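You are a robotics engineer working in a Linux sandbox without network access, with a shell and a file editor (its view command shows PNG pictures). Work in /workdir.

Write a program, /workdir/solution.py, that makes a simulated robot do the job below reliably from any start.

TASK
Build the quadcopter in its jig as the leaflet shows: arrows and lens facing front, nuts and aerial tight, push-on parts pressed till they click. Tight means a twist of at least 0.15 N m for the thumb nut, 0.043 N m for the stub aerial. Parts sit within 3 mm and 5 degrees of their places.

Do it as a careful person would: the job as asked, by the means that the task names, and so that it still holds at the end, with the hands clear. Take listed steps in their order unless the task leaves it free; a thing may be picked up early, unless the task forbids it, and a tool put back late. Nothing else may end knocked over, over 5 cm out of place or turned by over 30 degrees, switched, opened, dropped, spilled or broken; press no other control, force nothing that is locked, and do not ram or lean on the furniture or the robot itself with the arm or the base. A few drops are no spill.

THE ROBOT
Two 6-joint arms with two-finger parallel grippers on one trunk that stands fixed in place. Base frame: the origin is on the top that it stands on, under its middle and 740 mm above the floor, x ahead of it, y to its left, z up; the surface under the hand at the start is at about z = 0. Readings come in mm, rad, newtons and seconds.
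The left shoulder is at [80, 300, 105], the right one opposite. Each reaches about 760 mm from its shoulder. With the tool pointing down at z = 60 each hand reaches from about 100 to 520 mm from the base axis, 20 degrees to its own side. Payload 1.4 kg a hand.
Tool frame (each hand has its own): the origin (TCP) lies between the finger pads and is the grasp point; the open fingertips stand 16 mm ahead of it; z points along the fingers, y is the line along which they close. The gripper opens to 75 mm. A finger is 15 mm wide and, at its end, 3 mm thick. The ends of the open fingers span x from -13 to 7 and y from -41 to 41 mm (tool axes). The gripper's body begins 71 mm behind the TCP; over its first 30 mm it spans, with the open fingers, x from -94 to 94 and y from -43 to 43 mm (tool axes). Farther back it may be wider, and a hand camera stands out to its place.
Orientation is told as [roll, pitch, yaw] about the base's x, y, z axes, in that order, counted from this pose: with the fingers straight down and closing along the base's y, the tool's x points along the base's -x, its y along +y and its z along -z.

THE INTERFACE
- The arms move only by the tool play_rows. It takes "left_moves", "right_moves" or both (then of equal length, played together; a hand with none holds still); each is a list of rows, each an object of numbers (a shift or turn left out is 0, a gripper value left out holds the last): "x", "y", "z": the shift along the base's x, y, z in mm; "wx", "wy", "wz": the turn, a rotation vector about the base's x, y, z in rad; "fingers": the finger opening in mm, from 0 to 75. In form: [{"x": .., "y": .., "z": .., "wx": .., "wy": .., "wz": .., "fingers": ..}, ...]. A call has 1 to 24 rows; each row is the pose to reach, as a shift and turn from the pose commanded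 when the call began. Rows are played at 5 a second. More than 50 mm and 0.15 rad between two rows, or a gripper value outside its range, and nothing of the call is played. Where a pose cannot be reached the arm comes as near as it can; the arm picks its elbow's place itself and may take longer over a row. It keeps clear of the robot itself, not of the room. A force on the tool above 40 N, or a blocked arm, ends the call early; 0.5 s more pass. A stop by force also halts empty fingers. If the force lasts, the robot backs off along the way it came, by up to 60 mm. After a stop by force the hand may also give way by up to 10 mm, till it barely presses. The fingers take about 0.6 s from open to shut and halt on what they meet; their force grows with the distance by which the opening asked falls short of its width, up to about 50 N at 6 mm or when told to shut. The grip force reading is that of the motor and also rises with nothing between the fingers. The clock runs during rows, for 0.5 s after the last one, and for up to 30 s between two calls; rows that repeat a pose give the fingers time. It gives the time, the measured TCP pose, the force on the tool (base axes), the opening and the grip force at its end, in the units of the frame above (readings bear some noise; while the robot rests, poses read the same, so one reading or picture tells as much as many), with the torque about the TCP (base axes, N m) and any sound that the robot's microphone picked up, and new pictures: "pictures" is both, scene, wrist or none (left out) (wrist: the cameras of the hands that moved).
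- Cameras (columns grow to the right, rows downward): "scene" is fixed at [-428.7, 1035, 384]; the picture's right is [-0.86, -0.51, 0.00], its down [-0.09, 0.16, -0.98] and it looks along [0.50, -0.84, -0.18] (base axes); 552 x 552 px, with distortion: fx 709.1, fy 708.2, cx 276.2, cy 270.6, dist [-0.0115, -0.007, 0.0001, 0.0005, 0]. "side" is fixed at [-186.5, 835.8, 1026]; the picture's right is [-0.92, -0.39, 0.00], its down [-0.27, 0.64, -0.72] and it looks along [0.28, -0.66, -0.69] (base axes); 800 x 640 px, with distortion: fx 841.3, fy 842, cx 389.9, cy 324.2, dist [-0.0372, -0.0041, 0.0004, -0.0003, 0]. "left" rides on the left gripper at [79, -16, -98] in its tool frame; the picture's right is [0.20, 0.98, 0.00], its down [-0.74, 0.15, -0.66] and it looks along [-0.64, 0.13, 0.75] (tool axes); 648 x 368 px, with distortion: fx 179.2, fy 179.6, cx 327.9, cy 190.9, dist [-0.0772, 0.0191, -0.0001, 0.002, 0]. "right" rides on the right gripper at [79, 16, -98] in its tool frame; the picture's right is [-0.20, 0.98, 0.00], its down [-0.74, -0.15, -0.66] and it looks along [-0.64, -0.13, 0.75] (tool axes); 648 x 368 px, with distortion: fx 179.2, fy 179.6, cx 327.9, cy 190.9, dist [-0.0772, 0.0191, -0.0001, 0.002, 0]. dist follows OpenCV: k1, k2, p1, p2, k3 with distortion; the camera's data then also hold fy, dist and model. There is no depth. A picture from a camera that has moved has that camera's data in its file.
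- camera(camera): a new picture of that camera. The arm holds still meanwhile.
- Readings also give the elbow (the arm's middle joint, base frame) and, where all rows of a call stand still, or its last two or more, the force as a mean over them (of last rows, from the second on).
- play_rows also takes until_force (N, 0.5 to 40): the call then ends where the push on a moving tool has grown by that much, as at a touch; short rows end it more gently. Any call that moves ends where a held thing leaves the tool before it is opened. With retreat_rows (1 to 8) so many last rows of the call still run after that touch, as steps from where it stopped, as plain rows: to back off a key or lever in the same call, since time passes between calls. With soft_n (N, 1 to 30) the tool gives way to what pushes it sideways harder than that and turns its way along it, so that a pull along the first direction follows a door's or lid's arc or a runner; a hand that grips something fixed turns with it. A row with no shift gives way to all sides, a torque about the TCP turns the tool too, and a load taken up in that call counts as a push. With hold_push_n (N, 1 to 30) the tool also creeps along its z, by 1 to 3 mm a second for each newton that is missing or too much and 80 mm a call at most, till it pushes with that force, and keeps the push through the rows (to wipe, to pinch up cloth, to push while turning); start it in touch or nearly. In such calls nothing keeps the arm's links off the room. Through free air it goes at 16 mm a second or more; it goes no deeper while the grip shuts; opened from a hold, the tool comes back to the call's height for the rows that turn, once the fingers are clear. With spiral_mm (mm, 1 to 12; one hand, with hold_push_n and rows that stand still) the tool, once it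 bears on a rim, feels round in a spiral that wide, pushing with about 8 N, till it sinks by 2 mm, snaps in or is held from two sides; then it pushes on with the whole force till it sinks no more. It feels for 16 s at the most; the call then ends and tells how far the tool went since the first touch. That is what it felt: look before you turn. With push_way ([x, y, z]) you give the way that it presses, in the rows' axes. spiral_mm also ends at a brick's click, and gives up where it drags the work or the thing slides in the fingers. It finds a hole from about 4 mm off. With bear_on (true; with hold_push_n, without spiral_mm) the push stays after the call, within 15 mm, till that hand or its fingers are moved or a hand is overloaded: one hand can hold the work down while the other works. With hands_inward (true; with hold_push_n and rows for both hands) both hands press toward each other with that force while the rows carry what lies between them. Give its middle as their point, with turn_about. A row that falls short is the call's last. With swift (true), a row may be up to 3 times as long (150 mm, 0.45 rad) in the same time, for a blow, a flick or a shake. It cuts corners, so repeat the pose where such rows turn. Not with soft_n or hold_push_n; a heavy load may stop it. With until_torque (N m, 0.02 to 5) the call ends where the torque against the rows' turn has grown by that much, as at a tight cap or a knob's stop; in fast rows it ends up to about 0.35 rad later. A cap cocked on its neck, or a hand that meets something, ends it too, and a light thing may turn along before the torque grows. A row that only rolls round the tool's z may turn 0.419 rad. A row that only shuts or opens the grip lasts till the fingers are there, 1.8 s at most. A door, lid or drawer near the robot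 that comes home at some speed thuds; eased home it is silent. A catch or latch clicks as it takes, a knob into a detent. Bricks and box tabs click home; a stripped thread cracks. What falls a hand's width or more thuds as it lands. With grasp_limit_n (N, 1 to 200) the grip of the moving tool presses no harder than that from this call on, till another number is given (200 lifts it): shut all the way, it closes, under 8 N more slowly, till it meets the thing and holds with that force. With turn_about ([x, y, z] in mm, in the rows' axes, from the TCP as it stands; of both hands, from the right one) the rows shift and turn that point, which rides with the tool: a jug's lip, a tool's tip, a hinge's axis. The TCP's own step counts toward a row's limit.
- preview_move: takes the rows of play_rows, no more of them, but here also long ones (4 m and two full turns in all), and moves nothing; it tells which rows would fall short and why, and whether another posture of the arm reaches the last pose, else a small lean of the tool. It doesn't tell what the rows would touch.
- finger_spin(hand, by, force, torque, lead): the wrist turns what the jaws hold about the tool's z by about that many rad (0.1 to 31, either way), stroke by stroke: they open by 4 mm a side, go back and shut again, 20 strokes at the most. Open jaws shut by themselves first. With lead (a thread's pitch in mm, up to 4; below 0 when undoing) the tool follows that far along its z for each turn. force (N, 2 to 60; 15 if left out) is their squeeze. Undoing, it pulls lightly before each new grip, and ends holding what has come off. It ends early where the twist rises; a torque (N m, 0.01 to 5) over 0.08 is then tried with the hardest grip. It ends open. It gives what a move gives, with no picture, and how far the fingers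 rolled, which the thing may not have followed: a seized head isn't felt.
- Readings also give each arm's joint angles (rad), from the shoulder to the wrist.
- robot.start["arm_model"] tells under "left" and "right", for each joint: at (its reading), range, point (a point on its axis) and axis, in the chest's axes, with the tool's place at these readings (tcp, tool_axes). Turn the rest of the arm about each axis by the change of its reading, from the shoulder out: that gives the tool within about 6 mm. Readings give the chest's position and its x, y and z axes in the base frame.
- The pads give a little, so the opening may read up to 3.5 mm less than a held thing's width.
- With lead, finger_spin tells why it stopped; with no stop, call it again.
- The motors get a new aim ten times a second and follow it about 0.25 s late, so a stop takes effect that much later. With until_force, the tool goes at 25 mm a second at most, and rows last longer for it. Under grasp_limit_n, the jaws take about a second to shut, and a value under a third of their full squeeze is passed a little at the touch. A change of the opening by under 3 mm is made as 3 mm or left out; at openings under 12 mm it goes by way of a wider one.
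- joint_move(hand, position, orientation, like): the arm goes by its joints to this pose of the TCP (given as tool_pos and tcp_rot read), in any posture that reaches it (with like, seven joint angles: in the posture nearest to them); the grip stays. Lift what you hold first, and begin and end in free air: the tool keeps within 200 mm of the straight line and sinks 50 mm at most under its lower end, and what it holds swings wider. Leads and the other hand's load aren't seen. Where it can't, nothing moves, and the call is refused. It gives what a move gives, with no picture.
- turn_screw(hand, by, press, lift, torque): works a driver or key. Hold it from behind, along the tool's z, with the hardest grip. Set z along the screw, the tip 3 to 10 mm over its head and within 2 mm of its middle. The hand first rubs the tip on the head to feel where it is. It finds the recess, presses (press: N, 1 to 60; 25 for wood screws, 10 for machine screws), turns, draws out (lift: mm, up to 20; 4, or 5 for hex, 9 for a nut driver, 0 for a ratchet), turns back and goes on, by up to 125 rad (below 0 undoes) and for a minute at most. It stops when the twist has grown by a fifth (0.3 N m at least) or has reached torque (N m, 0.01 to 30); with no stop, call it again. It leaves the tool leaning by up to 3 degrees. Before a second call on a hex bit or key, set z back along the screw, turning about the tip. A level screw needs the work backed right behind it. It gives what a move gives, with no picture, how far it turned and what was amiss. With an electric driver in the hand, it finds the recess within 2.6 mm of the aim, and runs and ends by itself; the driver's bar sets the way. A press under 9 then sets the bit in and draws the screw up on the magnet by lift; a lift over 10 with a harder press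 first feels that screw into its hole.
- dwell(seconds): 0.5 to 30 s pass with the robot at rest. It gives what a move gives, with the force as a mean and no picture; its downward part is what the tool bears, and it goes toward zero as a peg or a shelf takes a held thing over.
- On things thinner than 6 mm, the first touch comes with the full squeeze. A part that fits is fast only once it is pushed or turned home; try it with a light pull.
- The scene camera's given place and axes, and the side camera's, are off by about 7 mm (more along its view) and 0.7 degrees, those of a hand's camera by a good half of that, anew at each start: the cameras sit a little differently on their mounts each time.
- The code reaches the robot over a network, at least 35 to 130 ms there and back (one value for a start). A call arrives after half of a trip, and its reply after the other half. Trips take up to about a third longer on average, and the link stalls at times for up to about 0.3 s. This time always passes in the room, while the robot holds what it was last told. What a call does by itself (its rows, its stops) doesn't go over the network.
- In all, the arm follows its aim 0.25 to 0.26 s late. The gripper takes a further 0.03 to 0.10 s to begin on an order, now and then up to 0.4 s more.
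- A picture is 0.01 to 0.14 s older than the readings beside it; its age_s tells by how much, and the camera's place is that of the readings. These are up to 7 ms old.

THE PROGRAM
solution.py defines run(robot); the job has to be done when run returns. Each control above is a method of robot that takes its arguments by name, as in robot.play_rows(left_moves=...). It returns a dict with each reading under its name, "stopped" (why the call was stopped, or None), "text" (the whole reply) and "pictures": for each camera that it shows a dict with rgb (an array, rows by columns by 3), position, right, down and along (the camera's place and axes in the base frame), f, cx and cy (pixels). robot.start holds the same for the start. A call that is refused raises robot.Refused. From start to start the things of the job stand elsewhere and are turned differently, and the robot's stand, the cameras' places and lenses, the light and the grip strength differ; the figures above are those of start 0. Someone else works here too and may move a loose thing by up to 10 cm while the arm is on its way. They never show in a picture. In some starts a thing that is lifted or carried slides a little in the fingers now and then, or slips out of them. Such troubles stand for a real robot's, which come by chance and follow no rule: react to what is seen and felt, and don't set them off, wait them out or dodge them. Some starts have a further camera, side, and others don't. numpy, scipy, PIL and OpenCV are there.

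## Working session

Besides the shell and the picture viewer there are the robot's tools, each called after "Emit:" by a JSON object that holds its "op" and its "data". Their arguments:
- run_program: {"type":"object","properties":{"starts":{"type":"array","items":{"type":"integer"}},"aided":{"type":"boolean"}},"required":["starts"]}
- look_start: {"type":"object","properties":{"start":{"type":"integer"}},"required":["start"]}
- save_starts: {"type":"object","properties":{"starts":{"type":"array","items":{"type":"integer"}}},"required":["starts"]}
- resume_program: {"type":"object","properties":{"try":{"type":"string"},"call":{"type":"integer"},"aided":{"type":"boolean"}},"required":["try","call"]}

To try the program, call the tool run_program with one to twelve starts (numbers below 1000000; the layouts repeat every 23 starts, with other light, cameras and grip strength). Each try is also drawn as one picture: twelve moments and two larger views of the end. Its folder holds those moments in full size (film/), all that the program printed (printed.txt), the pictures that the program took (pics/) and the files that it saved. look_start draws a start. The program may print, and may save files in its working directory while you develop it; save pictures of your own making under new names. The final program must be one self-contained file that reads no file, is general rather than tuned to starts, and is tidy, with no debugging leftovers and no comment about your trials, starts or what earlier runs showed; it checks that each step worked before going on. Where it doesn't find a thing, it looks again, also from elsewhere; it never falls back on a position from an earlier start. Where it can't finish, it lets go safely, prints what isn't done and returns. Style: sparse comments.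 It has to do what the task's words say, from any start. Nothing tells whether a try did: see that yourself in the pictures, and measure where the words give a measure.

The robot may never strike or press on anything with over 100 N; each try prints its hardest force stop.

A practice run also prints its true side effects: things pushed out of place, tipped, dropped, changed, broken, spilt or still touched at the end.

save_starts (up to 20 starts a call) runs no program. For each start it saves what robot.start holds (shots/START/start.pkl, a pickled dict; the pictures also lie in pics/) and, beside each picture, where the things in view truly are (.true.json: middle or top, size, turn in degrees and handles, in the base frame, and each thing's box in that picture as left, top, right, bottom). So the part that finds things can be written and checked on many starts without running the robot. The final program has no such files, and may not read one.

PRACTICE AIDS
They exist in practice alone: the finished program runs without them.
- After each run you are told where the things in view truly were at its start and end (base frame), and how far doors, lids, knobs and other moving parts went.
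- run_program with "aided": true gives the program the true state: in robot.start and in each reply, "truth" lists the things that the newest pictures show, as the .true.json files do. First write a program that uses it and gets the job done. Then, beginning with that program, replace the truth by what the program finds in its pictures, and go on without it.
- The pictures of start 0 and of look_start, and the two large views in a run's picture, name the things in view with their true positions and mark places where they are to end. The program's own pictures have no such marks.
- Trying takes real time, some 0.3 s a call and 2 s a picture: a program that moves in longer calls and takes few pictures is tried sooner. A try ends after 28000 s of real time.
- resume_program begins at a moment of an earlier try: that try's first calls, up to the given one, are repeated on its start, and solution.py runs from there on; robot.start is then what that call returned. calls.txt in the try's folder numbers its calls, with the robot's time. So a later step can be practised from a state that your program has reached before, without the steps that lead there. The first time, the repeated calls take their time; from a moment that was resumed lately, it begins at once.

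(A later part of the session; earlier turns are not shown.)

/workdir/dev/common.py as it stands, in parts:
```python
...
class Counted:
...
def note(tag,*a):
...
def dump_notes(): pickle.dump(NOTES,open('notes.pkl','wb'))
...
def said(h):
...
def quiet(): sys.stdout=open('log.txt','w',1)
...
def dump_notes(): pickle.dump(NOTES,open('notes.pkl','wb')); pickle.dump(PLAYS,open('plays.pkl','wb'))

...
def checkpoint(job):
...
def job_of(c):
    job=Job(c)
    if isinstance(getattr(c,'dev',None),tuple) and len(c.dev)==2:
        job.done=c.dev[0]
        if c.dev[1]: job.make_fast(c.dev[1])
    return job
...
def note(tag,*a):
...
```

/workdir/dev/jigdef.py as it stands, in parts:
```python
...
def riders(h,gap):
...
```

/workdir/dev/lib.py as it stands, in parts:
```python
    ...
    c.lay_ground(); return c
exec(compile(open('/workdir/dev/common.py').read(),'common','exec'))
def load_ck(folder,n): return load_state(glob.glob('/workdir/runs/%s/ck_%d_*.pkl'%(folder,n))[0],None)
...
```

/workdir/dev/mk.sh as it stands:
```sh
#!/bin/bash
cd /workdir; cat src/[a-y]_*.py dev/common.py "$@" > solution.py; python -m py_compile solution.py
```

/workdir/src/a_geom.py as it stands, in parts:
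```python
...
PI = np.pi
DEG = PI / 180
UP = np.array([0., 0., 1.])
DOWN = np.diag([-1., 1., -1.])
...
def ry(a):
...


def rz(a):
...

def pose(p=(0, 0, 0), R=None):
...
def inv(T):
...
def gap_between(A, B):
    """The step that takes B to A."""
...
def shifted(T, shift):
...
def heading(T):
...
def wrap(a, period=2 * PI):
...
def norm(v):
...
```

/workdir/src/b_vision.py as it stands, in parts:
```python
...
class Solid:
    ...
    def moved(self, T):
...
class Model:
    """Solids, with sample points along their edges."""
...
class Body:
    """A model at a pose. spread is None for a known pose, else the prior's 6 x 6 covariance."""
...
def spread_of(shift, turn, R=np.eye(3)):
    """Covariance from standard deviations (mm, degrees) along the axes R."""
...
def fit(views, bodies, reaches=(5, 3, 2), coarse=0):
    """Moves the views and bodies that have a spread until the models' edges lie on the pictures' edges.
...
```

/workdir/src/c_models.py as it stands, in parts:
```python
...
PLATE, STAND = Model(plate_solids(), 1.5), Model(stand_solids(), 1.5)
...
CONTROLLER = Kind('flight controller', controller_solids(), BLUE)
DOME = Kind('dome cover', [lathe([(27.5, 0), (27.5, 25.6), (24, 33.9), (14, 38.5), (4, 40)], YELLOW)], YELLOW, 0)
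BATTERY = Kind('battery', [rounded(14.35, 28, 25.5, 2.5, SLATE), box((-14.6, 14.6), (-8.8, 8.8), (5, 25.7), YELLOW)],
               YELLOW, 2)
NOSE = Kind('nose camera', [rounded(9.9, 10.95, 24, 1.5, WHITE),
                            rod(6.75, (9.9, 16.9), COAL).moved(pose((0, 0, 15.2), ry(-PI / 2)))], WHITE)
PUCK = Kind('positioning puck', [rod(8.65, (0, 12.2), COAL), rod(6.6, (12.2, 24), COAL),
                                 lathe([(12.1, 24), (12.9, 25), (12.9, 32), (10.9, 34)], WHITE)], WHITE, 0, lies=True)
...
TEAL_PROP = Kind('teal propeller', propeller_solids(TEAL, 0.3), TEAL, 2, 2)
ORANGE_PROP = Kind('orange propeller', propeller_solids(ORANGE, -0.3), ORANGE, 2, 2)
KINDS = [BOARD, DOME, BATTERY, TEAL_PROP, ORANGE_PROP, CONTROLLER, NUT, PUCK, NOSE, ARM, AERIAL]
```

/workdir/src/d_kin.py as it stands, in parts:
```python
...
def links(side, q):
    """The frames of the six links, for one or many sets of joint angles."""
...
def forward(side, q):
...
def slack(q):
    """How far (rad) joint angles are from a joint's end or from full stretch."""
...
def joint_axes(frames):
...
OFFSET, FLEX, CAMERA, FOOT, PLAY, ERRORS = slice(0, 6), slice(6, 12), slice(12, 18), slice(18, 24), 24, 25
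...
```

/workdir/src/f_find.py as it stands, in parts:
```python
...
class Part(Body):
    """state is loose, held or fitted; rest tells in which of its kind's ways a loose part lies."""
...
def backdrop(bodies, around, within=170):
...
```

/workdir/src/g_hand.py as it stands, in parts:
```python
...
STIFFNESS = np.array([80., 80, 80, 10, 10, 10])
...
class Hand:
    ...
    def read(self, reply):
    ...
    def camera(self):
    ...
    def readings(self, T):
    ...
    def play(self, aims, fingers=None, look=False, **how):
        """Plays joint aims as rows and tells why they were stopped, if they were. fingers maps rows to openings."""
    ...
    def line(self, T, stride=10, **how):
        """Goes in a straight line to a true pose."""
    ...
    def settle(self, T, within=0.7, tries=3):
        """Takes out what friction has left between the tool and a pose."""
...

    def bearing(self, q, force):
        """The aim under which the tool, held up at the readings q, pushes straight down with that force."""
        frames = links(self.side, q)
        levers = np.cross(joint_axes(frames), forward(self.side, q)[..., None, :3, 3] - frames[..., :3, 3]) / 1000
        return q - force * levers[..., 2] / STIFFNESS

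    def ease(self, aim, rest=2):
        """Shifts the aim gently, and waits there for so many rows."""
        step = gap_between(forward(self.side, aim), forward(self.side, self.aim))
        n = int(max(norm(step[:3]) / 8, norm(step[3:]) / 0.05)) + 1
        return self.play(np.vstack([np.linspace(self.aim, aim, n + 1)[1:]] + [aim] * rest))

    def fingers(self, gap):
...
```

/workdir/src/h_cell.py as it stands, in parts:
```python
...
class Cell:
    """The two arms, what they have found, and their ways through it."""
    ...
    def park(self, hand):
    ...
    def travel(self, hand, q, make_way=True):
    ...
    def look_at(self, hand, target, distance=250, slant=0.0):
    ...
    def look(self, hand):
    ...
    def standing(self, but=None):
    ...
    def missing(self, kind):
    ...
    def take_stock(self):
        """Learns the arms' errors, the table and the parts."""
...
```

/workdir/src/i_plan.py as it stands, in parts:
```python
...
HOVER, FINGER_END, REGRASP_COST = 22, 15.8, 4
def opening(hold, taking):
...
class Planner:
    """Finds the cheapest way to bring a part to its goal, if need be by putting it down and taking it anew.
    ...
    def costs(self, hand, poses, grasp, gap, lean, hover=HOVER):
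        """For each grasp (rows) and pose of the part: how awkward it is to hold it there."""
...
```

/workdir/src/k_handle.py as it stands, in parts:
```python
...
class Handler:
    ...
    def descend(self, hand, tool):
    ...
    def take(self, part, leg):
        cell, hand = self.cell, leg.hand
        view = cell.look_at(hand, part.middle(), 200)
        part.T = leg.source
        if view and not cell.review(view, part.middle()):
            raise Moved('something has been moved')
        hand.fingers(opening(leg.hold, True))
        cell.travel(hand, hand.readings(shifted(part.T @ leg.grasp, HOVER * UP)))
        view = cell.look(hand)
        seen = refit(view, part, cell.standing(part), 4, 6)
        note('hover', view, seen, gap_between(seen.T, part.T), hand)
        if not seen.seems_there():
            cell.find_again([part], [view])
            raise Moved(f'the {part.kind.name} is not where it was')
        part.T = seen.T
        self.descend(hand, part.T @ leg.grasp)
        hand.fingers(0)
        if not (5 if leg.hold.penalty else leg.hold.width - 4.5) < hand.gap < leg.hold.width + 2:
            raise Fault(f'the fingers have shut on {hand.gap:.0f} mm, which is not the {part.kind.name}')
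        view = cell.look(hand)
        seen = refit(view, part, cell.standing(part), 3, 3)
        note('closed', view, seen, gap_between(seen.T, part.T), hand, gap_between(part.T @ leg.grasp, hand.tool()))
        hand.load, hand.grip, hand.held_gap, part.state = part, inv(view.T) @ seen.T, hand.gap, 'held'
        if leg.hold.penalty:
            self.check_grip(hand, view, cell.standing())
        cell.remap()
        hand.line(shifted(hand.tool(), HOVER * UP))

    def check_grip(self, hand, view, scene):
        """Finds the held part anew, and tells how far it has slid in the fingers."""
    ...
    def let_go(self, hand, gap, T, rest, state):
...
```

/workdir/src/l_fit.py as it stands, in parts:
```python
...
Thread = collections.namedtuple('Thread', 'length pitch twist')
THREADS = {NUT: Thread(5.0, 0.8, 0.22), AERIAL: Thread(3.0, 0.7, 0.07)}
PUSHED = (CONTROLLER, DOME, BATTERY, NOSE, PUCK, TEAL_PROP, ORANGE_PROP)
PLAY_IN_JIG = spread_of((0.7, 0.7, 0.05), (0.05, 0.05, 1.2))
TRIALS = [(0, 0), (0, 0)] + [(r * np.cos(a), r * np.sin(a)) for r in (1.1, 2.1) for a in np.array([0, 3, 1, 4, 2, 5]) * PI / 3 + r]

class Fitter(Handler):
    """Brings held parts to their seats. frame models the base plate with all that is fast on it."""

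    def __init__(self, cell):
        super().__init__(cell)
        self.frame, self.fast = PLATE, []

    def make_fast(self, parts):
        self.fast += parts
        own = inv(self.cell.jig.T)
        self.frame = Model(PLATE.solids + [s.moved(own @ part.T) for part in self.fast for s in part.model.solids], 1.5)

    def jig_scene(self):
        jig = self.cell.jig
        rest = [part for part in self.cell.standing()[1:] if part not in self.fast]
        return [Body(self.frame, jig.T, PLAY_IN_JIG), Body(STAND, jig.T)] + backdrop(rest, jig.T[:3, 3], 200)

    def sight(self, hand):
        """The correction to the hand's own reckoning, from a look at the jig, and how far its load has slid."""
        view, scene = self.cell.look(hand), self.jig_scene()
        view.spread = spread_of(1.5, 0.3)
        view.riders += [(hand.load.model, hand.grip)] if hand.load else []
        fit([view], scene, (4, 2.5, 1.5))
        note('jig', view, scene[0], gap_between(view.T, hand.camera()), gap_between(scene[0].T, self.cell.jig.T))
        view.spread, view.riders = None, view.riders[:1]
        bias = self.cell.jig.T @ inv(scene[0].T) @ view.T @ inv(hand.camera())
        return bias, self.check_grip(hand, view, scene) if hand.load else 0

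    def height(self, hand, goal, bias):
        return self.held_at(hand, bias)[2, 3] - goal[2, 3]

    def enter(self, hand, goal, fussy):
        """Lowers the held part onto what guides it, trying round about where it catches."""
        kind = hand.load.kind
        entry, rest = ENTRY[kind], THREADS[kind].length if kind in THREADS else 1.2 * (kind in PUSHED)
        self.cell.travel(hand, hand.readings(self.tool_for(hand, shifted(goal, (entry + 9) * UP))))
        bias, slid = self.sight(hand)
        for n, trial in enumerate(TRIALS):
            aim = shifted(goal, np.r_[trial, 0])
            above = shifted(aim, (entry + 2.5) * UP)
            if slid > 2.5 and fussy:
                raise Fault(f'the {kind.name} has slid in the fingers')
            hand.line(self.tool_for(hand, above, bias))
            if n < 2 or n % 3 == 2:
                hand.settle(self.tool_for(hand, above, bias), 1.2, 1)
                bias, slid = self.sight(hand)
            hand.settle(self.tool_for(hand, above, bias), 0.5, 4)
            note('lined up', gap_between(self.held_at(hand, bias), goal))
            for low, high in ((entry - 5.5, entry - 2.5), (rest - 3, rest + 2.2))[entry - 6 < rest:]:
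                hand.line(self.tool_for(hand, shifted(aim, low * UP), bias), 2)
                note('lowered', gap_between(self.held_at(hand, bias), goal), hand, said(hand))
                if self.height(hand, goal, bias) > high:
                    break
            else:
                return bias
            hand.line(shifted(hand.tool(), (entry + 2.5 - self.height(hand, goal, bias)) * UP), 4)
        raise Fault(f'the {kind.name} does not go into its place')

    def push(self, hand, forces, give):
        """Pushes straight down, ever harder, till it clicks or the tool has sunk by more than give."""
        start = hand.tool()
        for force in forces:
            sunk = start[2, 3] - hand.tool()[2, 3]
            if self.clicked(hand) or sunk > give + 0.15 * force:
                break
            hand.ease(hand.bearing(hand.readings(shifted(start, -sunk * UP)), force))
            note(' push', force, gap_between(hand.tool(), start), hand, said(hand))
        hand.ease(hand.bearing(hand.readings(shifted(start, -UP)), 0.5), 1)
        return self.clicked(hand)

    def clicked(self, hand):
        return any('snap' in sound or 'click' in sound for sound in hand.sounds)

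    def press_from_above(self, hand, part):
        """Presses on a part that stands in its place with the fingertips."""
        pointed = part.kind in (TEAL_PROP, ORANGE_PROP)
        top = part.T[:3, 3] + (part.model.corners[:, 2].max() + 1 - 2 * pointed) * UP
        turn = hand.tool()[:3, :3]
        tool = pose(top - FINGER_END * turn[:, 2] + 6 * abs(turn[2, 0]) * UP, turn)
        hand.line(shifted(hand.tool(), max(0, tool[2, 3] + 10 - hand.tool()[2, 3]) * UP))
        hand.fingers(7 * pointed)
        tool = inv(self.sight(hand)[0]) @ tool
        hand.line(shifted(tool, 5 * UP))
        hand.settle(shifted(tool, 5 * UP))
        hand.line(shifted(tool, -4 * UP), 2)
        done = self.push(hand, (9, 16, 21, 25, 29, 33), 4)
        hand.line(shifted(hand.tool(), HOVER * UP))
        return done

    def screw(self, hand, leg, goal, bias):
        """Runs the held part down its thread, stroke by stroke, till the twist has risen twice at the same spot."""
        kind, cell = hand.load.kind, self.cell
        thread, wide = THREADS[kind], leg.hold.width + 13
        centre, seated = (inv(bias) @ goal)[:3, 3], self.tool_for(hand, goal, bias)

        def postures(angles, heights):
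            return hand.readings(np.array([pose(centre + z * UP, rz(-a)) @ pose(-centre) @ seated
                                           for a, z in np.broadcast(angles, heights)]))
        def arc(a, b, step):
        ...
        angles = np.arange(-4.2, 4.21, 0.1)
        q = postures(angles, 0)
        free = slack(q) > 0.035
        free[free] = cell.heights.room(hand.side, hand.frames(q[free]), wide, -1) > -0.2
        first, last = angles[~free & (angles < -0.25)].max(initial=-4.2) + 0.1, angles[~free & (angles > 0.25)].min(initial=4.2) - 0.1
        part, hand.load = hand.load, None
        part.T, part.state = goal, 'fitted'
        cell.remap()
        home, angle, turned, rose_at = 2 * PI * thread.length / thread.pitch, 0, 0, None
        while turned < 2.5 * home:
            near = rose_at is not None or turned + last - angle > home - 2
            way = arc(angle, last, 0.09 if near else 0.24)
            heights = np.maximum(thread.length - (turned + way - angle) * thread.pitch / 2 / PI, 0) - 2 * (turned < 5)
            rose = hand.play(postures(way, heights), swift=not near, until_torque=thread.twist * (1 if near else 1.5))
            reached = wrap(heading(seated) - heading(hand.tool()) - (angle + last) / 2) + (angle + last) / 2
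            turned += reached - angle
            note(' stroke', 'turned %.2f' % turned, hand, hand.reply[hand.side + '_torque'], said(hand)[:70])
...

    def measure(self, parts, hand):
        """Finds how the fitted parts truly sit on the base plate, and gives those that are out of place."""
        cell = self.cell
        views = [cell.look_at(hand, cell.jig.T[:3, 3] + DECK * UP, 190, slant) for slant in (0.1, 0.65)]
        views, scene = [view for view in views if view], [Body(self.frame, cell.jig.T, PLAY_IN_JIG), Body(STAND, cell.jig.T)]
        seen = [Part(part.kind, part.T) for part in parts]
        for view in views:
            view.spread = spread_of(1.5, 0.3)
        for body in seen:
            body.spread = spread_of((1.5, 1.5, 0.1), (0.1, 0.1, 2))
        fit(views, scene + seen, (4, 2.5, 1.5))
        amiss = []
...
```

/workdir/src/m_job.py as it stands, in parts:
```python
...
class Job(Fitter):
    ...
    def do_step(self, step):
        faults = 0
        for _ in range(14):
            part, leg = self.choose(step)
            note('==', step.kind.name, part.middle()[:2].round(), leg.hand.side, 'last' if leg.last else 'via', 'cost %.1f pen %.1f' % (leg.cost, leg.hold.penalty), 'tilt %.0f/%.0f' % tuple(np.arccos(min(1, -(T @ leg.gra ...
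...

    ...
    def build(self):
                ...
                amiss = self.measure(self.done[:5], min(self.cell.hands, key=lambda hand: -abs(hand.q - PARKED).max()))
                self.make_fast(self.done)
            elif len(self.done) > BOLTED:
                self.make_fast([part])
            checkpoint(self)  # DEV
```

```bash
cd /workdir && python - <<'E'
def sub(p,a,b,n=1):
    s=open(p).read(); assert a in s,(p,a); open(p,'w').write(s.replace(a,b) if n==0 else s.replace(a,b,n))
def between(p,a,b,new):
    s=open(p).read(); i=s.index(a); j=s.index(b,i) if b else len(s); open(p,'w').write(s[:i]+new+s[j:])
g='src/g_hand.py'
between(g,"    def bearing(self","    def ease(",'''    def rise(self, height):
        """Goes straight up, as far as the arm reaches."""
        ups = np.array([shifted(self.tool(), h * UP) for h in np.linspace(height, 1, 9)])
        within = slack(self.readings(ups)) > 0.005
        if within.any():
            self.line(ups[within.argmax()])

    def bear_down(self, T, force):
        """Pushes straight down on what holds the tool up at T, and tells how high the tool then truly is."""
        q = self.readings(T)
        frames = links(self.side, q)
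        torques = force * np.cross(joint_axes(frames), forward(self.side, q)[:3, 3] - frames[:, :3, 3])[:, 2] / 1000
        flex = torques * self.cal.errors[self.side][FLEX]
        self.ease(q - flex - torques / STIFFNESS)
        return self.tool(self.q + flex)[2, 3]

''')
k='src/k_handle.py'
sub(k,"hand.line(shifted(hand.tool(), HOVER * UP))","hand.rise(HOVER)",0)
sub(k,"""        part.T = seen.T
        self.descend(""","""        part.T = seen.T if seen.support > 0.3 else part.T
        self.descend(""")
sub(k,"""        hand.load, hand.grip, hand.held_gap, part.state = part, inv(view.T) @ seen.T, hand.gap, 'held'
""","""        hand.grip = inv(view.T) @ (seen.T if seen.support > 0.25 else part.T)
        hand.load, hand.held_gap, part.state = part, hand.gap, 'held'
""")
l='src/l_fit.py'
sub(l,"AERIAL: Thread(3.0, 0.7, 0.07)","AERIAL: Thread(2.1, 0.7, 0.08)")
sub(l,"PUSHED = (CONTROLLER, DOME, BATTERY, NOSE, PUCK, TEAL_PROP, ORANGE_PROP)","PROPS = (TEAL_PROP, ORANGE_PROP)\nPUSHED = (CONTROLLER, DOME, NOSE, PUCK, *PROPS)")
sub(l,"PLAY_IN_JIG = spread_of((0.7, 0.7, 0.05), (0.05, 0.05, 1.2))","PLAY_IN_JIG = spread_of((0.7, 0.7, 0.05), (0.05, 0.05, 1.2))\nPLAY_ON_STUDS = spread_of((1.8, 1.8, 0.1), (0.1, 0.1, 2))")
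between(l,'    """Brings held parts to their seats.',"    def height(",'''    """Brings held parts to their seats.

    fast lists the parts that can no longer shift on the base plate; host is the one of them that is to carry the next.
    """

    def __init__(self, cell):
        super().__init__(cell)
        self.fast, self.host, self.frame = [], None, PLATE

    def aim_at(self, host):
        own = inv(self.cell.jig.T)
        solids = [s.moved(own @ part.T) for part in self.fast if part is not host for s in part.model.solids]
        self.host, self.frame = host, Model(PLATE.solids + solids, 1.5)

    def jig_scene(self):
        jig = self.cell.jig
        rest = [part for part in self.cell.standing()[1:] if part not in self.fast]
        return ([Body(self.host.model, self.host.T, PLAY_ON_STUDS)] if self.host else []) + [
            Body(self.frame, jig.T, PLAY_IN_JIG), Body(STAND, jig.T), *backdrop(rest, jig.T[:3, 3], 200)]

    def sight(self, hand):
        """The correction to the hand's own reckoning, from a look at the jig, and how far its load has slid."""
        view, scene = self.cell.look(hand), self.jig_scene()
        view.spread, expected = spread_of(1.5, 0.3), scene[0].T
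        view.riders += [(hand.load.model, hand.grip)] if hand.load else []
        fit([view], scene, (4, 2.5, 1.5))
        note('jig', view, scene[0], gap_between(view.T, hand.camera()), gap_between(scene[0].T, expected))
        view.spread, view.riders = None, view.riders[:1]
        bias = expected @ inv(scene[0].T) @ view.T @ inv(hand.camera())
        return bias, self.check_grip(hand, view, scene) if hand.load else 0

''')
sub(l,"(rest - 3, rest + 2.2))[","(rest - 3, min(rest + 2.2, (rest + entry) / 2)))[")
between(l,"    def push(","    def clicked(",'''    def push(self, hand, forces):
        """Pushes straight down, ever harder, till it clicks or the fingers slide."""
        start, sunk = hand.tool(), 0
        for force in forces:
            if self.clicked(hand) or sunk > 3 + 0.12 * force:
                break
            sunk = start[2, 3] - hand.bear_down(shifted(start, -sunk * UP), force)
            note(' push', force, 'sunk %.1f' % sunk, gap_between(hand.tool(), start), hand, said(hand))
        hand.bear_down(shifted(start, -min(sunk, 1.5) * UP), 0.5)
        return self.clicked(hand)

''')
between(l,"    def press_from_above(","    def screw(",'''    def press_from_above(self, hand, part):
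        """Presses with the fingertips on a part that stands in its place."""
        gap = 7 * (part.kind in PROPS)
        top = part.model.corners[:, 2].max() - 0.3 * gap
        tools = np.array([pose((top + 6 * abs(np.sin(tilt))) * UP, rz(turn) @ ry(tilt) @ DOWN) @ pose(-FINGER_END * UP)
                          for tilt in np.arange(-3, 4) * 0.15 for turn in np.arange(24) * PI / 12])
        cost = Planner(self.cell, part, part.T).costs(hand, part.T[None], tools, gap, 60, 14)[:, 0]
        tool = part.T @ tools[(cost + np.nan_to_num(abs(hand.readings(part.T @ tools) - hand.q)).max(1)).argmin()]
        self.cell.travel(hand, hand.readings(shifted(tool, 14 * UP)))
        hand.fingers(gap)
        tool = inv(self.sight(hand)[0]) @ tool
        hand.line(shifted(tool, 4 * UP))
        hand.settle(shifted(tool, 4 * UP))
        hand.line(shifted(tool, -2 * UP), 2)
        done = self.push(hand, (9, 16, 21, 25, 29, 33))
        hand.rise(HOVER)
        return done

''')
between(l,"        home, angle, turned, rose_at","    def measure(",'''        home, angle, turned, rises = 2 * PI * thread.length / thread.pitch, 0, 0, 0
        tight = False
        while not tight and turned < 2 * home and hand.gap > leg.hold.width - 6:
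            near = rises or turned + last - angle > home - 2
            way = arc(angle, last, 0.09 if near else 0.24)
            heights = np.maximum(thread.length - (turned + way - angle) * thread.pitch / 2 / PI, 0) - 2 * (turned < 5)
            rose = hand.play(postures(way, heights), swift=not near, until_torque=thread.twist * (1 if near else 1.5))
            reached = wrap(heading(seated) - heading(hand.tool()) - (angle + last) / 2) + (angle + last) / 2
            rises = (rises + 1 if reached - angle < 0.6 else 1) if rose else 0
            note(' stroke', 'turned %.2f' % (turned + reached - angle), hand, hand.reply[hand.side + '_torque'], said(hand)[:70])
            if rose and reached < last - 0.1:
                way = arc(reached, min(reached + 0.3, last), 0.06)
                hand.play(postures(way, heights[0]))
                reached = way[-1]
                note(' stroke', 'on', hand, hand.reply[hand.side + '_torque'], said(hand)[:70])
            turned += reached - angle
            tight = rises > (1 if turned > 0.9 * home else 5)
            if not tight:
                angle = max(first, reached - 1.3) if rose else first
                back = postures(np.r_[[reached] * 2, arc(reached, angle, 0.24), [angle] * 4], max(heights[-1], 0))
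                hand.play(back, {0: wide, len(back) - 3: 0}, swift=True)
        hand.fingers(wide)
        hand.rise(HOVER)
        return tight

    def fit_part(self, leg, fussy):
        """Fits the held part, and tells whether it has been felt or heard to go home."""
        hand, goal, part = leg.hand, leg.target, leg.hand.load
        hand.sounds = []
        bias = self.enter(hand, goal, fussy)
        if part.kind in THREADS:
            return self.screw(hand, leg, goal, bias)
        done = part.kind not in PUSHED or self.push(hand, (8, 13, 17, 20, 23))
        self.let_go(hand, opening(leg.hold, False), goal, 0, 'fitted')
        return done or self.press_from_above(hand, part) or self.press_from_above(hand, part)

''')
sub(l,"body.spread = spread_of((1.5, 1.5, 0.1), (0.1, 0.1, 2))","body.spread = PLAY_ON_STUDS")
m='src/m_job.py'
sub(m,"""        faults = 0
""","""        faults = 0
        self.aim_at(None if step.host is None else self.done[step.host])
""")
sub(m,"self.make_fast(self.done)","self.fast += self.done")
sub(m,"self.make_fast([part])","self.fast.append(part)")
sub('dev/common.py',"job.make_fast(c.dev[1])","job.fast=c.dev[1]")
E
cat > dev/full.py <<'E'
def true_all(job):
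    c=job.cell; out={}
    for h in c.hands:
        for t in h.reply.get('truth',[]):
            if norm(np.array(t['centre'][:2])-c.jig.T[:2,3])<135: out[t['name'],tuple(np.round(np.array(t['centre'][:2])/15))]=t
    return [(t['name'],t['centre'],t['yaw'],t['tilt']) for t in out.values()]
_do_step=Job.do_step
def _ds(self,step):
    try: return _do_step(self,step)
    except GiveUp as e:
        print('!!!! GIVEUP',e)
        if any(h.load for h in self.cell.hands) or len(self.done)<5: raise
        p=[p for p in self.cell.parts if p.kind is step.kind and p.state=='fitted' and p not in self.done]
        return p[0] if p else Part(step.kind,self.goal(step))
Job.do_step=_ds
def run(robot):
    quiet(); robot=Counted(robot); c=Cell(robot); job=Job(c)
    try:
        c.take_stock(); print('missing',[k.name for k in KINDS if c.missing(k)]); checkpoint(job)
        job.build()
        v=c.look_at(c.hands[0],c.jig.T[:3,3]+30*UP,230); note('final',v,c.jig)
        v=c.look_at(c.hands[1],c.jig.T[:3,3]+30*UP,230); note('final',v,c.jig); print(true_all(job))
        for h in c.hands: c.park(h)
        print('ALL DONE')
    except Exception: traceback.print_exc(file=sys.stdout)
    dump_notes()
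E
dev/mk.sh dev/full.py; cat > /tmp/q.py <<'E'
exec(open('dev/lib.py').read())
c=load_ck('031_start0',689)
P=pickle.load(open('runs/031_start0/plays.pkl','rb'))
for p in P:
    if p['force'][2]>6 and p['side']=='left':
        h=c.hands[0]; q=p['q']; fr=links('left',q); t=p['force'][2]*np.cross(joint_axes(fr),forward('left',q)[:3,3]-fr[:,:3,3])[:,2]/1000
        print(p['force'],h.tool(q)[:3,3],h.tool(q+t*c.cal.errors['left'][FLEX])[:3,3])
print(c.cal.errors['left'][FLEX]/DEG)
job=job_of(c); import time; t=time.time(); job.aim_at(job.fast[0]); print(time.time()-t); print(len(job.jig_scene()))
E
python /tmp/q.py
```

```text
[-0.2  2.6  7.7] [312.28 230.27  41.56] [312.63 230.15  42.11]
[-1.2  0.5  7.3] [376.65 -17.87  64.72] [377.04 -18.32  65.61]
[-0.5  0.8 12.1] [376.17 -17.45  63.46] [376.81 -18.21  64.92]
[ 1.9 -1.4 16.9] [376.28 -17.34  61.39] [377.17 -18.4   63.44]
[-0.8  0.5  7.3] [441.85 -77.67  54.14] [442.47 -78.32  55.43]
[ 0.9 -1.5 13.3] [440.88 -77.45  52.48] [442.01 -78.63  54.83]
[-1.4 -0.3 15.7] [439.11 -77.12  50.45] [440.45 -78.51  53.2 ]
[-0.8  2.   6.7] [440.24 -79.61  70.68] [440.76 -80.15  71.84]
[ 0.7  0.4 15.6] [438.6  -78.89  67.89] [439.83 -80.17  70.61]
[-1.7  1.3 18.9] [438.04 -79.15  65.8 ] [439.51 -80.68  69.07]
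[ 0.    0.02  0.05  0.24  0.1  -0.  ]
0.10768318176269531
5
```

```bash
cd /workdir && sed -i 's/sunk > 3 + 0.12 \* force/sunk > 3.5 + 0.15 * force/' src/l_fit.py && dev/mk.sh dev/full.py
```

```text
(no output)
```

Emit:
{"op": "run_program", "data": {"starts": [24,27,28,29,30,31,32,33,34,35,36,37], "aided": true}}

```text
start 24: the program ran to its end; ended at 2597 s after 1344 calls; force stops 0; side effects: none; picture: runs/034_start24/film.png
truly, at the start (base frame, mm): motor arm middle [236.0, -12.0, 14.0], turned -106.0 degrees; motor arm middle [333.0, 321.0, 14.0], turned 145.0 degrees; motor arm middle [382.0, 220.0, 14.0], turned -14.0 degrees; motor arm middle [208.0, 124.0, 14.0], turned 154.0 degrees; power board middle [333.0, -106.0, 10.0], turned -91.0 degrees; small battery middle [116.0, 391.0, 13.0], turned -82.0 degrees; thumb nut middle [235.0, 354.0, 10.0], turned -125.0 degrees; thumb nut middle [181.0, 483.0, 10.0], turned -85.0 degrees; thumb nut middle [457.0, 442.0, 10.0], turned -105.0 degrees; thumb nut middle [337.0, 451.0, 10.0], turned -168.0 degrees; flight controller middle [232.0, -259.0, 5.0], turned 54.0 degrees; dome cover middle [620.0, -245.0, 20.0], turned -177.0 degrees; nose camera middle [610.0, 368.0, 12.0], turned 178.0 degrees; stub aerial middle [428.0, 509.0, 21.0], turned -118.0 degrees; positioning puck middle [302.0, -226.0, 12.0], turned -26.0 degrees; teal propeller middle [141.0, -91.0, 9.0], turned 129.0 degrees
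truly, at the end (base frame, mm): motor arm middle [332.0, 122.0, 44.0], turned 135.0 degrees; motor arm middle [332.0, 17.0, 44.0], turned -134.0 degrees; motor arm middle [438.0, 19.0, 44.0], turned -42.0 degrees; motor arm middle [437.0, 123.0, 44.0], turned 47.0 degrees; power board middle [384.0, 70.0, 44.0], turned -90.0 degrees; small battery middle [454.0, 70.0, 43.0], turned -90.0 degrees; thumb nut middle [419.0, 104.0, 47.0], turned -124.0 degrees; thumb nut middle [351.0, 36.0, 47.0], turned -25.0 degrees; thumb nut middle [351.0, 104.0, 47.0], turned 175.0 degrees; thumb nut middle [419.0, 36.0, 47.0], turned 47.0 degrees; flight controller middle [384.0, 70.0, 54.0], turned -90.0 degrees; dome cover middle [384.0, 70.0, 58.0], turned 128.0 degrees; nose camera middle [318.0, 70.0, 42.0], turned -91.0 degrees; stub aerial middle [384.0, 10.0, 57.0], turned 17.0 degrees; positioning puck middle [385.0, 130.0, 47.0], turned 5.0 degrees; teal propeller middle [467.0, -7.0, 60.0], turned -42.0 degrees

start 27: the simulator could not run this start; take another

start 28: the program ran to its end; ended at 6593 s after 3923 calls; force stops 2, the hardest at 46 N; side effects: quad frame was pushed out of place; picture: runs/034_start28/film.png
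truly, at the start (base frame, mm): motor arm middle [231.0, 53.0, 14.0], turned -35.0 degrees; motor arm middle [533.0, 328.0, 14.0], turned -121.0 degrees; motor arm middle [313.0, 150.0, 14.0], turned 165.0 degrees; motor arm middle [402.0, 65.0, 14.0], turned -30.0 degrees; power board middle [399.0, -321.0, 10.0], turned -19.0 degrees; small battery middle [143.0, 178.0, 13.0], turned 141.0 degrees; thumb nut middle [343.0, 218.0, 10.0], turned -112.0 degrees; thumb nut middle [239.0, 353.0, 10.0], turned -123.0 degrees; thumb nut middle [425.0, 209.0, 10.0], turned -90.0 degrees; thumb nut middle [350.0, 312.0, 10.0], turned -64.0 degrees; flight controller middle [161.0, -412.0, 5.0], turned -38.0 degrees; dome cover middle [271.0, -496.0, 20.0], turned -155.0 degrees; nose camera middle [485.0, 66.0, 12.0], turned -22.0 degrees; stub aerial middle [278.0, 220.0, 7.0], turned -52.0 degrees; positioning puck middle [185.0, -84.0, 12.0], turned 173.0 degrees; teal propeller middle [423.0, -448.0, 9.0], turned -177.0 degrees
truly, at the end (base frame, mm): motor arm middle [406.0, -258.0, 33.0], turned -47.0 degrees; motor arm middle [416.0, -173.0, 48.0], turned -4.0 degrees; motor arm middle [296.0, -180.0, 46.0], turned -161.0 degrees; motor arm middle [302.0, -257.0, 33.0], turned -135.0 degrees; power board middle [355.0, -205.0, 42.0], turned 179.0 degrees; small battery middle [256.0, 81.0, 13.0], turned 90.0 degrees; thumb nut middle [388.0, -240.0, 44.0], turned -20.0 degrees; thumb nut middle [321.0, -171.0, 51.0], turned -51.0 degrees; thumb nut middle [239.0, -161.0, 12.0], turned -78.0 degrees; thumb nut middle [320.0, -238.0, 40.0], turned -162.0 degrees; flight controller middle [355.0, -207.0, 51.0], turned 179.0 degrees; dome cover middle [183.0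, 1.0, 20.0], turned -109.0 degrees; nose camera middle [264.0, -106.0, 14.0], turned 32.0 degrees; stub aerial middle [306.0, -285.0, 7.0], turned 47.0 degrees; positioning puck middle [388.0, 18.0, 15.0], turned -1.0 degrees; teal propeller middle [496.0, -128.0, 9.0], turned 127.0 degrees

start 29: the simulator could not run this start; take another

start 30: the program ran to its end; ended at 2602 s after 1263 calls; force stops 0; side effects: none; picture: runs/034_start30/film.png
truly, at the start (base frame, mm): motor arm middle [472.0, 216.0, 14.0], turned -125.0 degrees; motor arm middle [206.0, 24.0, 14.0], turned -62.0 degrees; motor arm middle [435.0, 348.0, 14.0], turned 2.0 degrees; motor arm middle [262.0, 167.0, 14.0], turned -15.0 degrees; power board middle [300.0, -224.0, 10.0], turned 17.0 degrees; small battery middle [212.0, 225.0, 13.0], turned -5.0 degrees; thumb nut middle [135.0, 313.0, 10.0], turned -103.0 degrees; thumb nut middle [207.0, 331.0, 10.0], turned -96.0 degrees; thumb nut middle [321.0, 303.0, 10.0], turned -54.0 degrees; thumb nut middle [306.0, 436.0, 10.0], turned -83.0 degrees; flight controller middle [433.0, -225.0, 5.0], turned -130.0 degrees; dome cover middle [364.0, -388.0, 20.0], turned 31.0 degrees; nose camera middle [496.0, 443.0, 12.0], turned 136.0 degrees; stub aerial middle [250.0, 430.0, 7.0], turned -137.0 degrees; positioning puck middle [207.0, -78.0, 12.0], turned -89.0 degrees; teal propeller middle [124.0, -169.0, 9.0], turned -175.0 degrees
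truly, at the end (base frame, mm): motor arm middle [332.0, -33.0, 44.0], turned -135.0 degrees; motor arm middle [437.0, 74.0, 44.0], turned 48.0 degrees; motor arm middle [438.0, -32.0, 44.0], turned -43.0 degrees; motor arm middle [332.0, 72.0, 44.0], turned 135.0 degrees; power board middle [384.0, 20.0, 44.0], turned -91.0 degrees; small battery middle [454.0, 21.0, 43.0], turned 90.0 degrees; thumb nut middle [351.0, 54.0, 47.0], turned 49.0 degrees; thumb nut middle [351.0, -14.0, 47.0], turned 15.0 degrees; thumb nut middle [419.0, 54.0, 47.0], turned 43.0 degrees; thumb nut middle [419.0, -14.0, 47.0], turned -159.0 degrees; flight controller middle [384.0, 20.0, 54.0], turned -91.0 degrees; dome cover middle [384.0, 20.0, 58.0], turned 45.0 degrees; nose camera middle [318.0, 21.0, 42.0], turned -91.0 degrees; stub aerial middle [384.0, -40.0, 57.0], turned 40.0 degrees; positioning puck middle [385.0, 80.0, 47.0], turned -87.0 degrees; teal propeller middle [466.0, -58.0, 60.0], turned -42.0 degrees

start 31: the simulator could not run this start; take another

start 32: the simulator could not run this start; take another

start 33: the program ran to its end; ended at 6635 s after 2970 calls; force stops 0; side effects: none; picture: runs/034_start33/film.png
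truly, at the start (base frame, mm): motor arm middle [521.0, 250.0, 14.0], turned 167.0 degrees; motor arm middle [451.0, 108.0, 14.0], turned 21.0 degrees; motor arm middle [385.0, 185.0, 14.0], turned -6.0 degrees; motor arm middle [253.0, 78.0, 14.0], turned -75.0 degrees; power board middle [289.0, -299.0, 10.0], turned -89.0 degrees; small battery middle [190.0, 327.0, 13.0], turned -133.0 degrees; thumb nut middle [158.0, 186.0, 10.0], turned -69.0 degrees; thumb nut middle [180.0, 235.0, 10.0], turned -121.0 degrees; thumb nut middle [347.0, 258.0, 10.0], turned -125.0 degrees; thumb nut middle [264.0, 227.0, 10.0], turned -81.0 degrees; flight controller middle [221.0, -24.0, 5.0], turned 47.0 degrees; dome cover middle [154.0, -402.0, 20.0], turned 52.0 degrees; nose camera middle [473.0, 184.0, 12.0], turned 170.0 degrees; stub aerial middle [418.0, 331.0, 21.0], turned -68.0 degrees; positioning puck middle [391.0, -248.0, 12.0], turned 40.0 degrees; teal propeller middle [506.0, -413.0, 9.0], turned -144.0 degrees
truly, at the end (base frame, mm): motor arm middle [335.0, -25.0, 44.0], turned 131.0 degrees; motor arm middle [439.0, -29.0, 44.0], turned 42.0 degrees; motor arm middle [331.0, -131.0, 44.0], turned -138.0 degrees; motor arm middle [436.0, -134.0, 44.0], turned -48.0 degrees; power board middle [385.0, -80.0, 44.0], turned -91.0 degrees; small battery middle [453.0, -81.0, 43.0], turned 90.0 degrees; thumb nut middle [419.0, -46.0, 47.0], turned -168.0 degrees; thumb nut middle [180.0, 235.0, 10.0], turned -121.0 degrees; thumb nut middle [408.0, 305.0, 10.0], turned 17.0 degrees; thumb nut middle [148.0, -2.0, 10.0], turned -52.0 degrees; flight controller middle [385.0, -80.0, 54.0], turned -91.0 degrees; dome cover middle [385.0, -80.0, 58.0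], turned 51.0 degrees; nose camera middle [318.0, -79.0, 42.0], turned -90.0 degrees; stub aerial middle [384.0, -140.0, 57.0], turned 171.0 degrees; positioning puck middle [386.0, -20.0, 47.0], turned -79.0 degrees; teal propeller middle [233.0, -41.0, 7.0], turned 120.0 degrees

start 34: the program ran to its end; ended at 1498 s after 669 calls; force stops 0; side effects: quad flight is still touched; picture: runs/034_start34/film.png
truly, at the start (base frame, mm): motor arm middle [210.0, 119.0, 14.0], turned 168.0 degrees; motor arm middle [141.0, 250.0, 14.0], turned 100.0 degrees; motor arm middle [354.0, 135.0, 14.0], turned 87.0 degrees; motor arm middle [524.0, 270.0, 14.0], turned 145.0 degrees; power board middle [339.0, -258.0, 10.0], turned -108.0 degrees; small battery middle [419.0, 269.0, 13.0], turned -164.0 degrees; thumb nut middle [257.0, 221.0, 10.0], turned 19.0 degrees; thumb nut middle [244.0, 349.0, 10.0], turned 38.0 degrees; thumb nut middle [351.0, 243.0, 10.0], turned -82.0 degrees; thumb nut middle [306.0, 290.0, 10.0], turned -85.0 degrees; flight controller middle [649.0, -477.0, 5.0], turned -141.0 degrees; dome cover middle [352.0, -386.0, 20.0], turned 3.0 degrees; nose camera middle [352.0, 355.0, 12.0], turned 19.0 degrees; stub aerial middle [425.0, 360.0, 7.0], turned 154.0 degrees; positioning puck middle [463.0, -371.0, 12.0], turned 140.0 degrees; teal propeller middle [159.0, -64.0, 9.0], turned 57.0 degrees
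truly, at the end (base frame, mm): motor arm middle [438.0, -132.0, 44.0], turned -44.0 degrees; motor arm middle [332.0, -132.0, 44.0], turned -135.0 degrees; motor arm middle [438.0, -28.0, 44.0], turned 44.0 degrees; motor arm middle [334.0, -26.0, 44.0], turned 133.0 degrees; power board middle [384.0, -80.0, 44.0], turned -91.0 degrees; small battery middle [419.0, 269.0, 13.0], turned -164.0 degrees; thumb nut middle [351.0, -114.0, 47.0], turned -74.0 degrees; thumb nut middle [351.0, -46.0, 47.0], turned -149.0 degrees; thumb nut middle [419.0, -46.0, 47.0], turned -160.0 degrees; thumb nut middle [419.0, -114.0, 47.0], turned -64.0 degrees; flight controller middle [649.0, -477.0, 17.0], turned -166.0 degrees; dome cover middle [352.0, -386.0, 20.0], turned 3.0 degrees; nose camera middle [352.0, 355.0, 12.0], turned 19.0 degrees; stub aerial middle [425.0, 360.0, 7.0], turned 154.0 degrees; positioning puck middle [463.0, -371.0, 12.0], turned 140.0 degrees; teal propeller middle [159.0, -64.0, 9.0], turned 57.0 degrees

start 35: the program did not end by itself; ended at 146 s after 57 calls; force stops 0; side effects: none; picture: runs/034_start35/film.png
truly, at the start (base frame, mm): motor arm middle [223.0, 209.0, 14.0], turned -90.0 degrees; motor arm middle [325.0, 213.0, 14.0], turned 153.0 degrees; motor arm middle [183.0, 367.0, 14.0], turned 58.0 degrees; motor arm middle [471.0, 177.0, 14.0], turned 99.0 degrees; power board middle [193.0, 14.0, 10.0], turned -93.0 degrees; small battery middle [480.0, 300.0, 13.0], turned 66.0 degrees; thumb nut middle [163.0, 248.0, 10.0], turned -80.0 degrees; thumb nut middle [411.0, 358.0, 10.0], turned 66.0 degrees; thumb nut middle [265.0, 374.0, 10.0], turned -68.0 degrees; thumb nut middle [347.0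, 454.0, 10.0], turned -154.0 degrees; flight controller middle [496.0, -300.0, 5.0], turned -95.0 degrees; dome cover middle [176.0, -325.0, 20.0], turned 74.0 degrees; nose camera middle [631.0, 300.0, 12.0], turned -26.0 degrees; stub aerial middle [485.0, 454.0, 21.0], turned -102.0 degrees; positioning puck middle [299.0, -185.0, 12.0], turned -102.0 degrees; teal propeller middle [246.0, -125.0, 9.0], turned 19.0 degrees
truly, at the end (base frame, mm): motor arm middle [223.0, 209.0, 14.0], turned -90.0 degrees; motor arm middle [325.0, 213.0, 14.0], turned 153.0 degrees; motor arm middle [183.0, 367.0, 14.0], turned 58.0 degrees; motor arm middle [471.0, 177.0, 14.0], turned 99.0 degrees; power board middle [193.0, 14.0, 10.0], turned -93.0 degrees; small battery middle [480.0, 300.0, 13.0], turned 66.0 degrees; thumb nut middle [163.0, 248.0, 10.0], turned -80.0 degrees; thumb nut middle [411.0, 358.0, 10.0], turned 66.0 degrees; thumb nut middle [265.0, 374.0, 10.0], turned -68.0 degrees; thumb nut middle [347.0, 454.0, 10.0], turned -154.0 degrees; flight controller middle [496.0, -300.0, 5.0], turned -95.0 degrees; dome cover middle [176.0, -325.0, 20.0], turned 74.0 degrees; nose camera middle [631.0, 300.0, 12.0], turned -26.0 degrees; stub aerial middle [485.0, 454.0, 21.0], turned -102.0 degrees; positioning puck middle [299.0, -185.0, 12.0], turned -102.0 degrees; teal propeller middle [246.0, -125.0, 9.0], turned 19.0 degrees

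start 36: the program ran to its end; ended at 7665 s after 3368 calls; force stops 0; side effects: none; picture: runs/034_start36/film.png
truly, at the start (base frame, mm): motor arm middle [603.0, 293.0, 14.0], turned 54.0 degrees; motor arm middle [276.0, 121.0, 14.0], turned 49.0 degrees; motor arm middle [394.0, 123.0, 14.0], turned 81.0 degrees; motor arm middle [461.0, 88.0, 14.0], turned -76.0 degrees; power board middle [140.0, -168.0, 10.0], turned 121.0 degrees; small battery middle [462.0, 212.0, 13.0], turned 169.0 degrees; thumb nut middle [224.0, 265.0, 10.0], turned 133.0 degrees; thumb nut middle [274.0, 365.0, 10.0], turned -92.0 degrees; thumb nut middle [243.0, 213.0, 10.0], turned -58.0 degrees; thumb nut middle [362.0, 363.0, 10.0], turned -84.0 degrees; flight controller middle [220.0, -525.0, 5.0], turned 122.0 degrees; dome cover middle [284.0, -246.0, 20.0], turned 101.0 degrees; nose camera middle [502.0, 290.0, 12.0], turned 174.0 degrees; stub aerial middle [365.0, 267.0, 21.0], turned -105.0 degrees; positioning puck middle [271.0, -334.0, 12.0], turned 118.0 degrees; teal propeller middle [442.0, -236.0, 9.0], turned 146.0 degrees
truly, at the end (base frame, mm): motor arm middle [335.0, -25.0, 44.0], turned 131.0 degrees; motor arm middle [437.0, -27.0, 44.0], turned 47.0 degrees; motor arm middle [438.0, -131.0, 44.0], turned -42.0 degrees; motor arm middle [331.0, -132.0, 44.0], turned -135.0 degrees; power board middle [384.0, -79.0, 44.0], turned -91.0 degrees; small battery middle [454.0, -81.0, 43.0], turned -91.0 degrees; thumb nut middle [179.0, -2.0, 10.0], turned -51.0 degrees; thumb nut middle [274.0, 365.0, 10.0], turned -92.0 degrees; thumb nut middle [419.0, -46.0, 47.0], turned -50.0 degrees; thumb nut middle [362.0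, 363.0, 10.0], turned -84.0 degrees; flight controller middle [384.0, -79.0, 54.0], turned -90.0 degrees; dome cover middle [384.0, -79.0, 58.0], turned 158.0 degrees; nose camera middle [319.0, -79.0, 43.0], turned -92.0 degrees; stub aerial middle [384.0, -140.0, 57.0], turned 118.0 degrees; positioning puck middle [386.0, -20.0, 47.0], turned 91.0 degrees; teal propeller middle [467.0, -157.0, 60.0], turned 138.0 degrees

start 37: the simulator could not run this start; take another
```

```bash
cd /workdir; for d in runs/034_*; do echo "$d $(grep -c '^==' $d/log.txt) legs; $(grep '^## step' $d/log.txt | tail -1); $(grep -E '^(missing|Trying|While|!!!!|ALL|sol\.|[A-Za-z]*Error)' $d/log.txt | cut -c1-70 | tr '\n' ';')"; done
```

```text
runs/034_start24 34 legs; ## step 19 call 1342 cpu 191; missing [];Trying again: the right arm was held up on its way.;While recovering: the right arm was held up on its way.;Trying again: the right hand has met something.;Trying again: the right hand has met something.;Trying again: the left arm was held up on its way.;Trying again: the left hand has met something.;Trying again: the nose camera does not go into its place.;Trying again: the nose camera does not go into its place.;Trying again: the right arm was held up on its way.;While recovering: the right arm was held up on its way.;AttributeError: 'Body' object has no attribute 'extent';
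runs/034_start27 0 legs; ; 
runs/034_start28 67 legs; ## step 19 call 3919 cpu 1064; missing [];Trying again: the left arm was held up on its way.;While recovering: the left arm was held up on its way.;Trying again: a move was refused: row 1 steps farther than a row can; ;!!!! GIVEUP the thumb nut could not be made fast;Trying again: something has been moved.;Trying again: the left arm was held up on its way.;Trying again: the fingers have shut on 19 mm, which is not the thumb n;Trying again: the fingers have shut on 19 mm, which is not the thumb n;Trying again: the left arm was held up on its way.;Trying again: the fingers have shut on 19 mm, which is not the thumb n;Trying again: the fingers have shut on 19 mm, which is not the thumb n;!!!! GIVEUP no thumb nut is to be found;Trying again: the dome cover has slid in the fingers.;While recovering: the right arm was held up on its way.;While recovering: the right arm was held up on its way.;Trying again: the dome cover does not go into its place.;Trying again: the dome cover does not go into its place.;Trying again: the dome cover does not go into its place.;Trying again: the dome cover does not go into its place.;Trying again: the dome cover does not go into its place.;Trying again: the dome cover does not go into its place.;Trying again: the dome cover does not go into its place.;Trying again: the dome cover does not go into its place.;Trying again: the dome cover does not go into its place.;Trying again: the dome cover does not go into its place.;Trying again: the dome cover does not go into its place.;Trying again: the left arm was held up on its way.;While recovering: the left arm was held up on its way.;Trying again: the dome cover does not go into its place.;!!!! GIVEUP the dome cover could not be fitted;Trying again: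 the right arm was held up on its way.;While recovering: the right arm was held up on its way.;Trying again: the right arm was held up on its way.;While recovering: the right arm was held up on its way.;Trying again: the right arm was held up on its way.;While recovering: the right arm was held up on its way.;Trying again: the right arm was held up on its way.;While recovering: the right arm was held up on its way.;Trying again: the right arm was held up on its way.;While recovering: the right arm was held up on its way.;Trying again: the right arm was held up on its way.;While recovering: the right arm was held up on its way.;Trying again: the left arm was held up on its way.;While recovering: the left arm was held up on its way.;Trying again: the left arm was held up on its way.;While recovering: the left arm was held up on its way.;Trying again: the right arm was held up on its way.;While recovering: the right arm was held up on its way.;Trying again: the right arm was held up on its way.;While recovering: the right arm was held up on its way.;Trying again: the right arm was held up on its way.;While recovering: the right arm was held up on its way.;Trying again: the right arm was held up on its way.;While recovering: the right arm was held up on its way.;Trying again: the right arm was held up on its way.;While recovering: the right arm was held up on its way.;!!!! GIVEUP the battery could not be fitted;Trying again: the nose camera does not go into its place.;!!!! GIVEUP the nose camera is not home;Trying again: the positioning puck does not go into its place.;Trying again: the positioning puck does not go into its place.;Trying again: the positioning puck does not go into its place.;Trying again: the positioning puck does not go into its place.;!!!! GIVEUP the positioning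 puck is not home;Trying again: the stub aerial does not go into its place.;While recovering: the right arm was held up on its way.;While recovering: the right arm was held up on its way.;!!!! GIVEUP no stub aerial is to be found;Trying again: something has been moved.;Trying again: the right arm was held up on its way.;!!!! GIVEUP the orange propeller is not home;!!!! GIVEUP the teal propeller is not home;Trying again: the right hand has met something.;Trying again: something has been moved.;!!!! GIVEUP no orange propeller is to be found;!!!! GIVEUP the teal propeller is not home;AttributeError: 'Body' object has no attribute 'extent';
runs/034_start29 0 legs; ; 
runs/034_start30 29 legs; ## step 19 call 1260 cpu 178; missing [];Trying again: the battery does not go into its place.;Trying again: the right hand has met something.;AttributeError: 'Body' object has no attribute 'extent';
runs/034_start31 0 legs; ; 
runs/034_start32 0 legs; ; 
runs/034_start33 65 legs; ## step 19 call 2967 cpu 519; missing [];Trying again: the left hand has met something.;Trying again: something has been moved.;Trying again: something has been moved.;Trying again: something has been moved.;Trying again: something has been moved.;Trying again: something has been moved.;Trying again: something has been moved.;Trying again: something has been moved.;Trying again: something has been moved.;Trying again: something has been moved.;Trying again: something has been moved.;Trying again: something has been moved.;Trying again: something has been moved.;Trying again: something has been moved.;!!!! GIVEUP the thumb nut could not be fitted;Trying again: something has been moved.;Trying again: something has been moved.;Trying again: something has been moved.;Trying again: something has been moved.;Trying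 again: something has been moved.;Trying again: something has been moved.;Trying again: something has been moved.;Trying again: something has been moved.;Trying again: something has been moved.;Trying again: something has been moved.;Trying again: something has been moved.;Trying again: something has been moved.;Trying again: something has been moved.;Trying again: something has been moved.;!!!! GIVEUP the thumb nut could not be fitted;Trying again: something has been moved.;Trying again: something has been moved.;Trying again: something has been moved.;Trying again: something has been moved.;Trying again: something has been moved.;Trying again: something has been moved.;Trying again: something has been moved.;Trying again: something has been moved.;Trying again: something has been moved.;Trying again: something has been moved.;Trying again: something has been moved.;Trying again: something has been moved.;Trying again: something has been moved.;Trying again: something has been moved.;!!!! GIVEUP the thumb nut could not be fitted;Trying again: the teal propeller does not go into its place.;!!!! GIVEUP the teal propeller is not home;AttributeError: 'Body' object has no attribute 'extent';
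runs/034_start34 14 legs; ## step 9 call 654 cpu 123; missing [];Trying again: the motor arm has slipped out.;Trying again: there is no place to put the flight controller down.;While recovering: there is no place to put the flight controller down.;While recovering: there is no place to put the flight controller down.;While recovering: there is no place to put the flight controller down.;!!!! GIVEUP the flight controller could not be put down;sol.Fault: there is no place to put the flight controller down;sol.GiveUp: the flight controller could not be put down;
runs/034_start35 0 legs; ; 
runs/034_start36 70 legs; ## step 19 call 3365 cpu 570; missing [];Trying again: the left hand has met something.;Trying again: the left hand has met something.;Trying again: the motor arm has slipped out.;Trying again: the left hand has met something.;Trying again: something has been moved.;Trying again: something has been moved.;Trying again: something has been moved.;Trying again: something has been moved.;Trying again: something has been moved.;Trying again: something has been moved.;Trying again: something has been moved.;Trying again: something has been moved.;Trying again: something has been moved.;Trying again: something has been moved.;Trying again: something has been moved.;Trying again: something has been moved.;Trying again: something has been moved.;!!!! GIVEUP the thumb nut could not be fitted;Trying again: something has been moved.;Trying again: something has been moved.;Trying again: something has been moved.;Trying again: something has been moved.;Trying again: something has been moved.;Trying again: something has been moved.;Trying again: something has been moved.;Trying again: something has been moved.;Trying again: something has been moved.;Trying again: something has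 been moved.;Trying again: something has been moved.;Trying again: something has been moved.;Trying again: something has been moved.;Trying again: something has been moved.;!!!! GIVEUP the thumb nut could not be fitted;Trying again: something has been moved.;Trying again: something has been moved.;Trying again: something has been moved.;Trying again: something has been moved.;Trying again: something has been moved.;Trying again: something has been moved.;Trying again: something has been moved.;Trying again: something has been moved.;Trying again: something has been moved.;Trying again: something has been moved.;Trying again: something has been moved.;Trying again: something has been moved.;Trying again: something has been moved.;Trying again: something has been moved.;!!!! GIVEUP the thumb nut could not be fitted;Trying again: something has been moved.;Trying again: the nose camera does not go into its place.;!!!! GIVEUP the teal propeller is not home;AttributeError: 'Body' object has no attribute 'extent';
runs/034_start37 0 legs; ; 
```

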